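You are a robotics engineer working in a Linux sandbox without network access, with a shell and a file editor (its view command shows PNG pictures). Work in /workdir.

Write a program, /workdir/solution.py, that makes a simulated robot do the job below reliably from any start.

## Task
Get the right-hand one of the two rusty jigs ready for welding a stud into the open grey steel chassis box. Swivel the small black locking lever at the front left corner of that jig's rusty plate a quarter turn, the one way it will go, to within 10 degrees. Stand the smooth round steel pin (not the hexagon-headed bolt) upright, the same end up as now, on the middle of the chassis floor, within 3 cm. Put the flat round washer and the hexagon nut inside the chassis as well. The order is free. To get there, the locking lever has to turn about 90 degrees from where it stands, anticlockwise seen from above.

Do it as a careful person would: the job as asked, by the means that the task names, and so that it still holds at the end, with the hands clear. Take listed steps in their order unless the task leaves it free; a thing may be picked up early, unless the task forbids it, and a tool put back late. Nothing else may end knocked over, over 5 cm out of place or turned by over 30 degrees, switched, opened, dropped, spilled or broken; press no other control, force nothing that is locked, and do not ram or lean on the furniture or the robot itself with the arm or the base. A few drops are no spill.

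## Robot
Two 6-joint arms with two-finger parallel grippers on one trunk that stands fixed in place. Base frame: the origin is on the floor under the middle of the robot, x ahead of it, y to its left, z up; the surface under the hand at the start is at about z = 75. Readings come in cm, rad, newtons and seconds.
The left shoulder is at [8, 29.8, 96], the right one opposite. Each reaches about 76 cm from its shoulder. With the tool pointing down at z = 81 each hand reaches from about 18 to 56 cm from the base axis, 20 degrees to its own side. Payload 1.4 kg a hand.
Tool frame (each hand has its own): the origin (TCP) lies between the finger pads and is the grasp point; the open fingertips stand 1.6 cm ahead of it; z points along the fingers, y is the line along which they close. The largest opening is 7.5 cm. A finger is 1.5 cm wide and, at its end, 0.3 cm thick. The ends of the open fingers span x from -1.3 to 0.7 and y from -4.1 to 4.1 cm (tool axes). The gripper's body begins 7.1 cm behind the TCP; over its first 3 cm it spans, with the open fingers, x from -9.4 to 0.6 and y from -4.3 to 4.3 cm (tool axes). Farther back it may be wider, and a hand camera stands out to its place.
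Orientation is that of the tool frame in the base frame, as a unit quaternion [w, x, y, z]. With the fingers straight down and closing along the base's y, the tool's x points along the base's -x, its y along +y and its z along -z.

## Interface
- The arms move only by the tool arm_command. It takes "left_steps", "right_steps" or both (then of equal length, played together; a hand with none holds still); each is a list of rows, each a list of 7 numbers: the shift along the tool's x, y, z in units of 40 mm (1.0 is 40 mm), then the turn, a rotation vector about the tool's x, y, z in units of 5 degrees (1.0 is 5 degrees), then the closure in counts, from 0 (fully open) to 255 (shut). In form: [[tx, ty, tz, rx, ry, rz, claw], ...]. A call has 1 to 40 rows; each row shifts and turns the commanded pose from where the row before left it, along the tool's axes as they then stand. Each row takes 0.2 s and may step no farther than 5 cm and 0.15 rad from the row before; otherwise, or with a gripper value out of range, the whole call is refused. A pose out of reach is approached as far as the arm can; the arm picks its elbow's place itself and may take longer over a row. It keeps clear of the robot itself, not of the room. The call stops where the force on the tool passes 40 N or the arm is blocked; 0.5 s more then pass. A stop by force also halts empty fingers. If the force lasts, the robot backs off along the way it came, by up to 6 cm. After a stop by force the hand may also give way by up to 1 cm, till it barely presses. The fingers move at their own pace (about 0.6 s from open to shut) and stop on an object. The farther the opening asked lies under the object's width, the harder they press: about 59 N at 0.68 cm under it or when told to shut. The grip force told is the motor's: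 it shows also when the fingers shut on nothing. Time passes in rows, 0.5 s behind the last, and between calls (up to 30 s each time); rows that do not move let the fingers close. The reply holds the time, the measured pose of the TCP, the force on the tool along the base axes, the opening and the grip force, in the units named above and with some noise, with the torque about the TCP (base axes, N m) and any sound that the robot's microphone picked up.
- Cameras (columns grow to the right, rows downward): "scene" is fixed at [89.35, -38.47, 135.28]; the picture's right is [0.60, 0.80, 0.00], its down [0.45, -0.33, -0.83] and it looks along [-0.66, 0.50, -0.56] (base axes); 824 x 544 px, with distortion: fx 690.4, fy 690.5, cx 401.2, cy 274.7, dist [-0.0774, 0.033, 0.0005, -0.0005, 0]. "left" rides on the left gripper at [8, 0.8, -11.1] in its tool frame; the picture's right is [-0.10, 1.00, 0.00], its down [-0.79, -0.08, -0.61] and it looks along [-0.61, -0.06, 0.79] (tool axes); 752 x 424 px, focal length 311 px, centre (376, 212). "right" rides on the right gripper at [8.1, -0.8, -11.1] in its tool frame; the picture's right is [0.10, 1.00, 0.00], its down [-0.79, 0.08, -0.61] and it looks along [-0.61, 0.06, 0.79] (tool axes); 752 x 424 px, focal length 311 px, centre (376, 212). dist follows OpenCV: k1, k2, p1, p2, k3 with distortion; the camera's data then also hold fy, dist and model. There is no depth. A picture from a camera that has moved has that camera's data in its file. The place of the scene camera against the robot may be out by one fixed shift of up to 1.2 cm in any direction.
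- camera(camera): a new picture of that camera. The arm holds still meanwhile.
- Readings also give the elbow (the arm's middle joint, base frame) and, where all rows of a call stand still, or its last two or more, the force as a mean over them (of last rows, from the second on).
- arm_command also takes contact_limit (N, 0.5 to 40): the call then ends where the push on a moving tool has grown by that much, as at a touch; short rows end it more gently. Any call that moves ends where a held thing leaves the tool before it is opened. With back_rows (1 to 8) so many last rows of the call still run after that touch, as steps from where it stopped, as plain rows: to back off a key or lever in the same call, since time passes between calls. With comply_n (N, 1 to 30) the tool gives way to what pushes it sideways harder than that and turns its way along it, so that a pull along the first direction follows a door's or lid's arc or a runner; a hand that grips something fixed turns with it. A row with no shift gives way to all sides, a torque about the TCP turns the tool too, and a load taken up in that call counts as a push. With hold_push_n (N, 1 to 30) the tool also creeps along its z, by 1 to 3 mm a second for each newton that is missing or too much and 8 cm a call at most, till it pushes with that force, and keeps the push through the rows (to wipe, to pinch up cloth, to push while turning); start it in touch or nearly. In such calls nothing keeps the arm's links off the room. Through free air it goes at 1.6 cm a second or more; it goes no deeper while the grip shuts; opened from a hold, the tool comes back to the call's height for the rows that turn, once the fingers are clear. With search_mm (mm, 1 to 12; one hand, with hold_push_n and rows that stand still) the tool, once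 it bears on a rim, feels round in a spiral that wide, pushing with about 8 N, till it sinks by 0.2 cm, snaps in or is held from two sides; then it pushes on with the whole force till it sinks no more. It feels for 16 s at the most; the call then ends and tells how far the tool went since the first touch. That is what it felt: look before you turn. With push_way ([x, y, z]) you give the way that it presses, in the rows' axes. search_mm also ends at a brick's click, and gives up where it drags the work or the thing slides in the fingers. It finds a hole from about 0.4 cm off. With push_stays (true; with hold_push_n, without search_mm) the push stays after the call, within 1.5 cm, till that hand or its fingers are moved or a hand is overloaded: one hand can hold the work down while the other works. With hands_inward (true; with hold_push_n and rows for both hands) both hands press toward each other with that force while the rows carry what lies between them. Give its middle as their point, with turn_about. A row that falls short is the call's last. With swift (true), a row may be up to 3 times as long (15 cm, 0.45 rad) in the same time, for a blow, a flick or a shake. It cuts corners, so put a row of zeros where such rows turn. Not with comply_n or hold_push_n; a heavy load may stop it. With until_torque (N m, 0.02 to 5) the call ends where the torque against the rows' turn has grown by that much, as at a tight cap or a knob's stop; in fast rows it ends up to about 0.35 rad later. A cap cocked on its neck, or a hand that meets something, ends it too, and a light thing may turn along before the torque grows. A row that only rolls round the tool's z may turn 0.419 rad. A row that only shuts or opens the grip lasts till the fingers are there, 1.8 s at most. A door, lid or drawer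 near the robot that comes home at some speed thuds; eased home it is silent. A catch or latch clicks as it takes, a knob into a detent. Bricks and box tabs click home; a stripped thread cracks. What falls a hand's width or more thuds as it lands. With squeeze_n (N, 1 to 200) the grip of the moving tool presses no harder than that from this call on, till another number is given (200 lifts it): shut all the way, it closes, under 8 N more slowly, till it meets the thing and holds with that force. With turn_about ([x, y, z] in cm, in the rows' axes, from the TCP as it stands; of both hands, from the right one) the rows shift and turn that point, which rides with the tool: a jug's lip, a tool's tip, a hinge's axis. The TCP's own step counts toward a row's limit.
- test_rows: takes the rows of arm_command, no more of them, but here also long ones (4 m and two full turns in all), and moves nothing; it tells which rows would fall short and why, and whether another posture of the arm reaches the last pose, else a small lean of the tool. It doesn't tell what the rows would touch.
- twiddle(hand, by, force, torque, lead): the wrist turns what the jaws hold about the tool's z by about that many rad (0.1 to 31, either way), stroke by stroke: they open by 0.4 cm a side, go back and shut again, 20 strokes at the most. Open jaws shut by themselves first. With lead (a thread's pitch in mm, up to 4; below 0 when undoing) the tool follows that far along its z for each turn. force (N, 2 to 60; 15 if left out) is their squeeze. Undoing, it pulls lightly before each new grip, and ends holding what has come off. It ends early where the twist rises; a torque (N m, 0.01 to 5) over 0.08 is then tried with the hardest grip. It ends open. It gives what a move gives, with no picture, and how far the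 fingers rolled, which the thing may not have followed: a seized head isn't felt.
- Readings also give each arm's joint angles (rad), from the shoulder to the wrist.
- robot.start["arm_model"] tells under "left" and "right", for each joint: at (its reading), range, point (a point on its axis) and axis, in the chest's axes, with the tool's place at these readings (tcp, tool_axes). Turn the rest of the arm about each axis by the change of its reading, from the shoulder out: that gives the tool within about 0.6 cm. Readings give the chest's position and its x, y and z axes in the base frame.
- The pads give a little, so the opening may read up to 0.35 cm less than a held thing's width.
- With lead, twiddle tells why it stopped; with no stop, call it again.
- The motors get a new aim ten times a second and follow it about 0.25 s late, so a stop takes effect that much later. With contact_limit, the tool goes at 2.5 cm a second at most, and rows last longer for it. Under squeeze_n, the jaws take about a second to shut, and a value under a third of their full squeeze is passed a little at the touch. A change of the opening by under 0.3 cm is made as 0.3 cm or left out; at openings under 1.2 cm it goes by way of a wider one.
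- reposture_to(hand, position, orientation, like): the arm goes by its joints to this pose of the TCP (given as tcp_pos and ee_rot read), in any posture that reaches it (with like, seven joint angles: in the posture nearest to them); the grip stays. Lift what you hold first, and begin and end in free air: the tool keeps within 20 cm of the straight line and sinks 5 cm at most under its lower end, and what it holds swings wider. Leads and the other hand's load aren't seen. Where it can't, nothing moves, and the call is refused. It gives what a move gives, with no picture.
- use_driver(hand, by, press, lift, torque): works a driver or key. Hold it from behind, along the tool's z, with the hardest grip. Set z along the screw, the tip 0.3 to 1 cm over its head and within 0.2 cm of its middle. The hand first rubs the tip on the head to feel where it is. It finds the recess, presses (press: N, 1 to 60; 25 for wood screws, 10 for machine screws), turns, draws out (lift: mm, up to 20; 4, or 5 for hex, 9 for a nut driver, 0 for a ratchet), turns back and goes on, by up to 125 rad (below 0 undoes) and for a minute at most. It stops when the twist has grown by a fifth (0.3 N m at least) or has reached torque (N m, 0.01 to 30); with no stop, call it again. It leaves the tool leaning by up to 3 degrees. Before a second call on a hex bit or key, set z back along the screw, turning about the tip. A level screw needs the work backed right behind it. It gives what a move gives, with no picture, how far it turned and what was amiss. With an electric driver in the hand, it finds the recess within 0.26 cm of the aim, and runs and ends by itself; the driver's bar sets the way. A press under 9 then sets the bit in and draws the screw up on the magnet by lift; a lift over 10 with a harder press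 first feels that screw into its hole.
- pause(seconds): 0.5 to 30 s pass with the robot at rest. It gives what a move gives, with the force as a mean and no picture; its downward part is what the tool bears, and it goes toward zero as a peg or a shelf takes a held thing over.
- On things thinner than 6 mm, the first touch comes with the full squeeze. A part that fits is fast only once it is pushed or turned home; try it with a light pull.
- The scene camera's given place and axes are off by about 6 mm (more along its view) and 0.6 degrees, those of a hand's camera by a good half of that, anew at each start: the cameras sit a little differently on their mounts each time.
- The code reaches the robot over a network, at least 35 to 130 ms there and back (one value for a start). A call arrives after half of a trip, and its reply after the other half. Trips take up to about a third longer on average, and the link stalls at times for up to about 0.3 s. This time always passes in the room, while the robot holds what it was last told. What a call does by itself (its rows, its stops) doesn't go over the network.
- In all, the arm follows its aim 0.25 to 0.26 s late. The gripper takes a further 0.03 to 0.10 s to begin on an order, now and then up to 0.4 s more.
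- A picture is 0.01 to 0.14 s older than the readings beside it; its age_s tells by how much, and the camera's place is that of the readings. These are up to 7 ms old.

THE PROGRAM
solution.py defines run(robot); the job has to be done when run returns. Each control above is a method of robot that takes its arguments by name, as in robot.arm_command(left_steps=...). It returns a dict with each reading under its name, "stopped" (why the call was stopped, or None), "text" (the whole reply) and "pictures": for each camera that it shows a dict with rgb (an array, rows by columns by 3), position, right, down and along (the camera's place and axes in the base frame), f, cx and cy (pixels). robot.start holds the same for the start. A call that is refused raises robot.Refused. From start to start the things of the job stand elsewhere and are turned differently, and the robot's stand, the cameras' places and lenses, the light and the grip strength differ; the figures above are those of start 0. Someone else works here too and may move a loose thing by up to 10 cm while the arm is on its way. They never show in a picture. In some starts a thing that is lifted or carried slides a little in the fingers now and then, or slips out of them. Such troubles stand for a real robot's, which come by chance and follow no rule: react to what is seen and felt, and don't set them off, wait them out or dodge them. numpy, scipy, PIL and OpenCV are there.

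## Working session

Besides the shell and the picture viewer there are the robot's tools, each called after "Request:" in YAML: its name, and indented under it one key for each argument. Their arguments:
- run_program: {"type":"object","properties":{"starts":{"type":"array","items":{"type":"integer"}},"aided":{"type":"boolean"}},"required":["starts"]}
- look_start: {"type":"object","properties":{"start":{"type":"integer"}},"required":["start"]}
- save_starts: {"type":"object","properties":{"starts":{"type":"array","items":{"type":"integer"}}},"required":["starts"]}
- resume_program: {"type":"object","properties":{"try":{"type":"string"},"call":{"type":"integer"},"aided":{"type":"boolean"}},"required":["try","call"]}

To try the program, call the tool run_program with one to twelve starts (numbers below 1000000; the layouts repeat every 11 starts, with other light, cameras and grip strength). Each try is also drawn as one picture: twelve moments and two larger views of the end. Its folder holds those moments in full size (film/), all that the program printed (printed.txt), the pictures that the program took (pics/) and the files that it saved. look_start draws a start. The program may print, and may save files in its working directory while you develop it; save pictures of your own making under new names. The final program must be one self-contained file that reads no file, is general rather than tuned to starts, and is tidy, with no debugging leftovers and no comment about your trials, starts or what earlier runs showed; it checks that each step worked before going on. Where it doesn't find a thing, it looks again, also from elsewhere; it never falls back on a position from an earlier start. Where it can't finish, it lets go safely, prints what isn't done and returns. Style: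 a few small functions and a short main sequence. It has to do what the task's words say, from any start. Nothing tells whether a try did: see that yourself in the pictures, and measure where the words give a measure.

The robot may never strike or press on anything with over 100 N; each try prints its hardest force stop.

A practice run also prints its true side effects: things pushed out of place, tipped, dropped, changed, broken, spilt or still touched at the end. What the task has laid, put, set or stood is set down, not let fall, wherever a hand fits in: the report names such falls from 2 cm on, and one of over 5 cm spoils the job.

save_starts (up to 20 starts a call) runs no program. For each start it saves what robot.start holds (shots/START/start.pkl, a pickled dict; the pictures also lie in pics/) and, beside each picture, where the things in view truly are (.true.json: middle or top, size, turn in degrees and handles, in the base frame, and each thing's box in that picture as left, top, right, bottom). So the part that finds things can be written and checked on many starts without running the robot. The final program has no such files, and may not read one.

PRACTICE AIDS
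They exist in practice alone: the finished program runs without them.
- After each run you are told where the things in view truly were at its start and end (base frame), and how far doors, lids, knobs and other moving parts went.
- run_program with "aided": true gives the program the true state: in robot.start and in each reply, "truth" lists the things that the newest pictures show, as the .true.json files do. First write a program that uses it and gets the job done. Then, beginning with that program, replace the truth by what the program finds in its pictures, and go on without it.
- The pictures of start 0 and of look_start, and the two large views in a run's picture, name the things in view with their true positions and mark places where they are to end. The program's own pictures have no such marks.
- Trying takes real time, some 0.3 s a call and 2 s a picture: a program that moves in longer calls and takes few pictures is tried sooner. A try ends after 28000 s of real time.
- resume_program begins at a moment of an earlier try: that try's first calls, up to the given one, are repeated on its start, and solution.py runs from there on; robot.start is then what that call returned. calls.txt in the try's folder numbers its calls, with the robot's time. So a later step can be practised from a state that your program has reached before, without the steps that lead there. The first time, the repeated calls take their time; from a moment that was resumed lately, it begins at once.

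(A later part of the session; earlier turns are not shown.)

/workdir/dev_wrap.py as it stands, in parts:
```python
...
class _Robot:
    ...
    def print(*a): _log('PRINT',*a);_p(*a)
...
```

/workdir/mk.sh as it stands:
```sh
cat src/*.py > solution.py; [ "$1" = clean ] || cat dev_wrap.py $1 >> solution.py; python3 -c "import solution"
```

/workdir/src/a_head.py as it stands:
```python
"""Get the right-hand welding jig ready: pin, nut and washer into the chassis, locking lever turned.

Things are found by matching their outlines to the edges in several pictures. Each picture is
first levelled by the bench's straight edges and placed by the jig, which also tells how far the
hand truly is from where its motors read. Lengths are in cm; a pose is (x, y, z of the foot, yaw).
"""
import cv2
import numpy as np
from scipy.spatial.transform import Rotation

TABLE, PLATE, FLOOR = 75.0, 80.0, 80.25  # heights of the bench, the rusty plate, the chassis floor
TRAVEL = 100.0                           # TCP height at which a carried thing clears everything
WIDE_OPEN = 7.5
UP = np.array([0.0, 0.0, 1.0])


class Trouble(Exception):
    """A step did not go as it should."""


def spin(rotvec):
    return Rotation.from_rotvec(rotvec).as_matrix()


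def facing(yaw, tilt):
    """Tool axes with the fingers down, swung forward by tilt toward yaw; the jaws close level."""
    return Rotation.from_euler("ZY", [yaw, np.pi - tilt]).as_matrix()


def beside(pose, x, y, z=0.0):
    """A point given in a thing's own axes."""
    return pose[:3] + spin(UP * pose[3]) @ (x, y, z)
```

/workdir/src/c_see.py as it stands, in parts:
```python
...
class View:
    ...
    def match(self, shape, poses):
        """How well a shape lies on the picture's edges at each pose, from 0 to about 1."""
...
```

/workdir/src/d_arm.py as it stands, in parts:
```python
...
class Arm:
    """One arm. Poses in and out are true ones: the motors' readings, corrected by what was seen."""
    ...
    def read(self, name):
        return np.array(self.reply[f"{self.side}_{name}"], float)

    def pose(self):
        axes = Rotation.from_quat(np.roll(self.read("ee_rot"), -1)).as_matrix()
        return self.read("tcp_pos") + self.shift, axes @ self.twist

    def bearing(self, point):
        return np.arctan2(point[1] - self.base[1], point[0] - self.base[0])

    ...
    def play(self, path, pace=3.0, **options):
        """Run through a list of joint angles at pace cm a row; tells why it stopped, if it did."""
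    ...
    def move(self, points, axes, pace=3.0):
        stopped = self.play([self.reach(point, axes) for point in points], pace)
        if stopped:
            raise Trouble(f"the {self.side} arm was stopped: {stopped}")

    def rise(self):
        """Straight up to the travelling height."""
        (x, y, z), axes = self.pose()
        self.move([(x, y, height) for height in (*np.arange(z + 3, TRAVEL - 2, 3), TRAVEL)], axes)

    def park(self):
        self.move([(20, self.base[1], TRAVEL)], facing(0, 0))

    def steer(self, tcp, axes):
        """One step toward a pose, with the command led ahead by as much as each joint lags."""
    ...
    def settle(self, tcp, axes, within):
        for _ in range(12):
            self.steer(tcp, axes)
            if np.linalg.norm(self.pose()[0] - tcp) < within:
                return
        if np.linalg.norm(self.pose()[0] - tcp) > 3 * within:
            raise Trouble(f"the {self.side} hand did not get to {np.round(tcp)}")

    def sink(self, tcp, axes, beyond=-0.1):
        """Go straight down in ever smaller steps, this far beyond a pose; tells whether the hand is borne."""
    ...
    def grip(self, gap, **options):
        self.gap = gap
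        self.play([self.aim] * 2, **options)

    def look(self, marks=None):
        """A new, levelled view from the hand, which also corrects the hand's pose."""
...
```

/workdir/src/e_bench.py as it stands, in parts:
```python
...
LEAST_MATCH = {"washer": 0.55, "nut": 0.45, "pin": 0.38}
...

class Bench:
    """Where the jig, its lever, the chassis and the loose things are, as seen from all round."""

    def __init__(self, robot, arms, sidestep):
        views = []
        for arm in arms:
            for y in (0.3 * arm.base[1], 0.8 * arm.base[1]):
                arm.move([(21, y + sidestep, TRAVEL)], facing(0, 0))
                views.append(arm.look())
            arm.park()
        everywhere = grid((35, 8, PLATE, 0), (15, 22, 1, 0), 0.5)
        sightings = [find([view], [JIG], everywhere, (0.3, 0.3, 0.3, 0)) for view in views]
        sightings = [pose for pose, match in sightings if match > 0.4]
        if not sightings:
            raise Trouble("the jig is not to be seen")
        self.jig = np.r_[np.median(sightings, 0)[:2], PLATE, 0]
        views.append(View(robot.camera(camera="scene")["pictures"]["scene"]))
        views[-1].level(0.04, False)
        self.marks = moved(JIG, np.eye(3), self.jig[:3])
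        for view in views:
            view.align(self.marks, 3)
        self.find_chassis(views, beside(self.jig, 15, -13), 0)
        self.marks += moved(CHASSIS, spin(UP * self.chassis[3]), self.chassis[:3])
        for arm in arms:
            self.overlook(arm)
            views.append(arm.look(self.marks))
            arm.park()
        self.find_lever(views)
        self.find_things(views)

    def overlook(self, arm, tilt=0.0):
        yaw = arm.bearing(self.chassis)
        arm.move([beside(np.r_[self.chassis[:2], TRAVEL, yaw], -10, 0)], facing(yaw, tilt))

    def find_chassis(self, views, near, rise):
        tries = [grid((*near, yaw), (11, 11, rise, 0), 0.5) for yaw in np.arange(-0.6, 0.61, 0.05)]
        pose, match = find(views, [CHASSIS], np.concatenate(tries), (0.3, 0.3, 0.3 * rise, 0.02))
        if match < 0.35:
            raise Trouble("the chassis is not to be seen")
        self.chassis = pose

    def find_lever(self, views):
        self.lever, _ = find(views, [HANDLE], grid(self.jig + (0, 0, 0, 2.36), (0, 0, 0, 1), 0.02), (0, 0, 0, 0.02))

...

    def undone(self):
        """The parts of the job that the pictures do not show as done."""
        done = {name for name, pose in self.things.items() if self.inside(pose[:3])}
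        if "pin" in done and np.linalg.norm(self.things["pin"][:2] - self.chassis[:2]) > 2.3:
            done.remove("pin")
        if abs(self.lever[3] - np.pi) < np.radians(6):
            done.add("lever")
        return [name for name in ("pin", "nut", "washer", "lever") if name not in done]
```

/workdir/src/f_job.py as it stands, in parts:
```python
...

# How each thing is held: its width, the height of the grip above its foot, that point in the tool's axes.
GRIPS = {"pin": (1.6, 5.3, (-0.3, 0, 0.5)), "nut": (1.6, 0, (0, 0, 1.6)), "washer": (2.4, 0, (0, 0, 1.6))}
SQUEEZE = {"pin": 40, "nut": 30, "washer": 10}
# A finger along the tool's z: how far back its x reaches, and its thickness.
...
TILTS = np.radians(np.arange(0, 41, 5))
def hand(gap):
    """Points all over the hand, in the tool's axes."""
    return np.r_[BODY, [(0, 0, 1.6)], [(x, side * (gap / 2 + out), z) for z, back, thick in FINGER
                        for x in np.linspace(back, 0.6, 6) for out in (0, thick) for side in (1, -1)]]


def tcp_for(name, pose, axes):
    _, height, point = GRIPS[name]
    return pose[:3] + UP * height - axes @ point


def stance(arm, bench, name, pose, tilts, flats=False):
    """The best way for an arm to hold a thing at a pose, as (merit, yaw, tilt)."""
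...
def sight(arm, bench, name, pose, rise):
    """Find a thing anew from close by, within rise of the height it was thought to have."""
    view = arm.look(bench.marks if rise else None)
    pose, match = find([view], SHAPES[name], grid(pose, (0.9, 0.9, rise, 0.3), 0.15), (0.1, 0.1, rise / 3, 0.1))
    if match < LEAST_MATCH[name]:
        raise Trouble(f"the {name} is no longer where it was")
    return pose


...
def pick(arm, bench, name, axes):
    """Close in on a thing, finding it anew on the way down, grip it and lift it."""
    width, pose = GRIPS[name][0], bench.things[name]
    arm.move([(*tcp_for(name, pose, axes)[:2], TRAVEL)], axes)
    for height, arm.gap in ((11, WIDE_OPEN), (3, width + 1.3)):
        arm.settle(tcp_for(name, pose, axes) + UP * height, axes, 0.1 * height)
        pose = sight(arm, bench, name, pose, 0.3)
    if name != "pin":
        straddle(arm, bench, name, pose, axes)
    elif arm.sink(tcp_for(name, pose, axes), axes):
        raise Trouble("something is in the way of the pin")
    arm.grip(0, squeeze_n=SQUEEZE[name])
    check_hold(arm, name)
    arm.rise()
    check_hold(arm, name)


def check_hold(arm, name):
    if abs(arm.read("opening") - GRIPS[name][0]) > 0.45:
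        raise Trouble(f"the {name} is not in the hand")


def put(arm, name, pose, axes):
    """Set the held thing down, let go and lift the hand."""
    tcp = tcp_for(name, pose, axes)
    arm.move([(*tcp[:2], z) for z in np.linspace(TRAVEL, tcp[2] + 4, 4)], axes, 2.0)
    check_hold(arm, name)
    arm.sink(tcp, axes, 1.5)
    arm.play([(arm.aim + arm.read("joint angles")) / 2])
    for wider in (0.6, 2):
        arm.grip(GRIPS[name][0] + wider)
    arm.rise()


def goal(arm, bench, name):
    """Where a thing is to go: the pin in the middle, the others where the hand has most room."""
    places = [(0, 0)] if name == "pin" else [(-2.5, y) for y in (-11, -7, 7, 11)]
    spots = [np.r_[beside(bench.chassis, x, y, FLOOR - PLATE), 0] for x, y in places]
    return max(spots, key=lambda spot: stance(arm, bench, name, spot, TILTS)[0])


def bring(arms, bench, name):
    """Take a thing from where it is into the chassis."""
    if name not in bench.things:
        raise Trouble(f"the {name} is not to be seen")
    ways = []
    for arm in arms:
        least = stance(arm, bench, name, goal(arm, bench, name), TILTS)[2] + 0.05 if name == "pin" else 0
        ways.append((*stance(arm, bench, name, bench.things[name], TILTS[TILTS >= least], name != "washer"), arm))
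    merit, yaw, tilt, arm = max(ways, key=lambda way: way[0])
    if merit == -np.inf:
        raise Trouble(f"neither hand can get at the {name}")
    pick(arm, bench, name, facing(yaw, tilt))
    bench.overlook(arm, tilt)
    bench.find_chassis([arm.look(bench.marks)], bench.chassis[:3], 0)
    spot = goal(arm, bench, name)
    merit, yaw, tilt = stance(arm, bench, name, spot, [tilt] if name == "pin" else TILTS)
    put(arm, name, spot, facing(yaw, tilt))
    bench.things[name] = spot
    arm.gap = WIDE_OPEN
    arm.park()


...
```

```bash
cd /workdir && python3 - <<'E'
s=open('src/d_arm.py').read()
s=s.replace('''    def rise(self):
        """Straight up to the travelling height."""
        (x, y, z), axes = self.pose()
        self.move([(x, y, height) for height in (*np.arange(z + 3, TRAVEL - 2, 3), TRAVEL)], axes)

    def park(self):
''','''    def rise(self, top=TRAVEL):
        (x, y, z), axes = self.pose()
        self.move([(x, y, height) for height in (*np.arange(z + 3, top - 2, 4), top)], axes)

    def park(self):
        self.gap = WIDE_OPEN
''')
open('src/d_arm.py','w').write(s)
s=open('src/e_bench.py').read()
s=s.replace('''            self.overlook(arm)
''','''            overlook(arm, self.chassis, TRAVEL, 0)
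''').replace('''    def overlook(self, arm, tilt=0.0):
        yaw = arm.bearing(self.chassis)
        arm.move([beside(np.r_[self.chassis[:2], TRAVEL, yaw], -10, 0)], facing(yaw, tilt))

''','').replace('''class Bench:''','''def overlook(arm, spot, height, tilt):
    """Bring the hand to where its camera has a spot in view."""
    yaw = arm.bearing(spot)
    arm.move([beside(np.r_[spot[:2], height, yaw], -9, 0)], facing(yaw, tilt))


class Bench:''')
open('src/e_bench.py','w').write(s)
s=open('src/f_job.py').read()
s=s.replace('if match < LEAST_MATCH[name]:','if match < (0.45 if rise else 0.25):')
s=s.replace('"nut": (1.6, 0, (0, 0, 1.6)), "washer": (2.4, 0, (0, 0, 1.6))','"nut": (1.6, 0, (-0.15, 0, 1.6)), "washer": (2.4, 0, (-0.15, 0, 1.6))').replace('"washer": 10}','"washer": 25}')
s=s.replace('''    check_hold(arm, name)
    arm.rise()
    check_hold(arm, name)
''','''    check_hold(arm, name)
''').replace('grip it and lift it','and grip it')
s=s[:s.index('def put(')]+'''def put(arm, name, pose, axes):
    """Set the held thing down, let go and lift the hand."""
    tcp = tcp_for(name, pose, axes)
    arm.move([(*tcp[:2], z) for z in np.linspace(arm.pose()[0][2], tcp[2] + 2.5, 4)], axes)
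    arm.sink(tcp, axes, 1.5)
    check_hold(arm, name)
    arm.play([(arm.aim + arm.read("joint angles")) / 2])
    for wider in (0.6, 2) if name == "pin" else (0.8,):
        arm.grip(GRIPS[name][0] + wider)
    arm.rise()


def goal(arm, bench, name, tilts):
    """Where a thing is to go (the pin in the middle, the others clear of it): merit, yaw, tilt, pose."""
    places = [(0, 0)] if name == "pin" else [(-2.5, y) for y in (-11, -7, 7, 11)]
    spots = [np.r_[beside(bench.chassis, x, y, FLOOR - PLATE), 0] for x, y in places]
    return max(((*stance(arm, bench, name, spot, tilts), spot) for spot in spots), key=lambda way: way[0])


def bring(arms, bench, name):
    """Take a thing from where it is into the chassis."""
    if name not in bench.things:
        raise Trouble(f"the {name} is not to be seen")
    ways = []
    for arm in arms:
        least = goal(arm, bench, name, TILTS)[2] + 0.05 if name == "pin" else 0
        ways.append((*stance(arm, bench, name, bench.things[name], TILTS[TILTS >= least], name != "washer"), arm))
    merit, yaw, tilt, arm = max(ways, key=lambda way: way[0])
    tilts = [tilt] if name == "pin" else TILTS
    fit, *end, spot = goal(arm, bench, name, tilts)
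    if min(merit, fit) == -np.inf:
        raise Trouble(f"neither hand can bring the {name}")
    pick(arm, bench, name, facing(yaw, tilt))
    height = tcp_for(name, UP * CLEAR, facing(yaw, tilt))[2]
    arm.rise(height)
    overlook(arm, spot, height, tilt)
    view = arm.look(bench.marks)
    if view.match([CHASSIS], bench.chassis[None]) < 0.35:
        bench.find_chassis([view], bench.chassis[:3], 0)
        fit, *end, spot = goal(arm, bench, name, tilts)
    put(arm, name, spot, facing(*end))
    bench.things[name] = spot
    arm.park()


def turn_lever(arm, bench):
    """Reach behind the handle with the left finger and draw it round to its stop."""
    axes, gap = facing(0, np.radians(20)), 5.0

    def tcp_at(angle):
        behind = beside(np.r_[bench.jig[:3], angle], 2.8, -0.45, 2.67)
        return behind - axes @ (0.6, gap / 2, 0.3)

    arm.move([(*tcp_at(np.pi / 2)[:2], TRAVEL), tcp_at(np.pi / 2) + UP * 7], axes)
    bench.find_lever([arm.look(bench.marks)])
    start, arm.gap = bench.lever[3] - 0.2, gap
    arm.settle(tcp_at(start) + UP * 6, axes, 0.2)
    if arm.sink(tcp_at(start), axes):
        raise Trouble("the finger does not get behind the lever")
    for angle in np.arange(start, np.pi + 0.45, 0.1):
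        arm.steer(tcp_at(angle), axes)
        if np.linalg.norm(arm.read("ft_force")) > (12 if angle > np.pi else 25):
            break
    arm.settle(tcp_at(angle - 0.5), axes, 0.3)
    arm.rise()
    arm.park()


def run(robot):
    arms = [Arm(robot, "left"), Arm(robot, "right")]
    undone, finished, setbacks = STEPS, set(), []
    for sidestep in (0, 4, -4, 2, -2, 6, -6, 0):
        name = None
        try:
            for arm in arms:
                arm.grip(max(arm.gap, 3.5))
                arm.rise()
                arm.park()
            bench = Bench(robot, arms, sidestep)
            undone = [name for name in STEPS if name not in finished & bench.done()]
            if not undone:
                return
            for name in sorted(undone, key=lambda name: setbacks.count(name) // 2):
                turn_lever(arms[0], bench) if name == "lever" else bring(arms, bench, name)
                finished.add(name)
        except (Trouble, robot.Refused) as trouble:
            print(trouble)
            setbacks.append(name)
    print("Not done:", ", ".join(undone))
'''
s=s.replace('# How each thing is held','STEPS = ("pin", "nut", "washer", "lever")\n# How each thing is held')
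open('src/f_job.py','w').write(s)
s=open('src/e_bench.py').read()
s=s.replace('''    def undone(self):
        """The parts of the job that the pictures do not show as done."""''','''    def done(self):
        """The parts of the job that the pictures show as done."""''').replace('''        return [name for name in ("pin", "nut", "washer", "lever") if name not in done]''','        return done')
open('src/e_bench.py','w').write(s)
s=open('src/a_head.py').read()
s=s.replace('TRAVEL = 100.0                           # TCP height at which a carried thing clears everything','CLEAR, TRAVEL = 94.0, 100.0              # heights at which a carried thing and an empty hand travel')
open('src/a_head.py','w').write(s)
E
sed -i 's/for sidestep in (0, 4, -4, 2, -2, 6, -6, 0)/for sidestep in (0, 4, -4, 2)/' src/f_job.py; sh mk.sh
```

```text
(no output)
```

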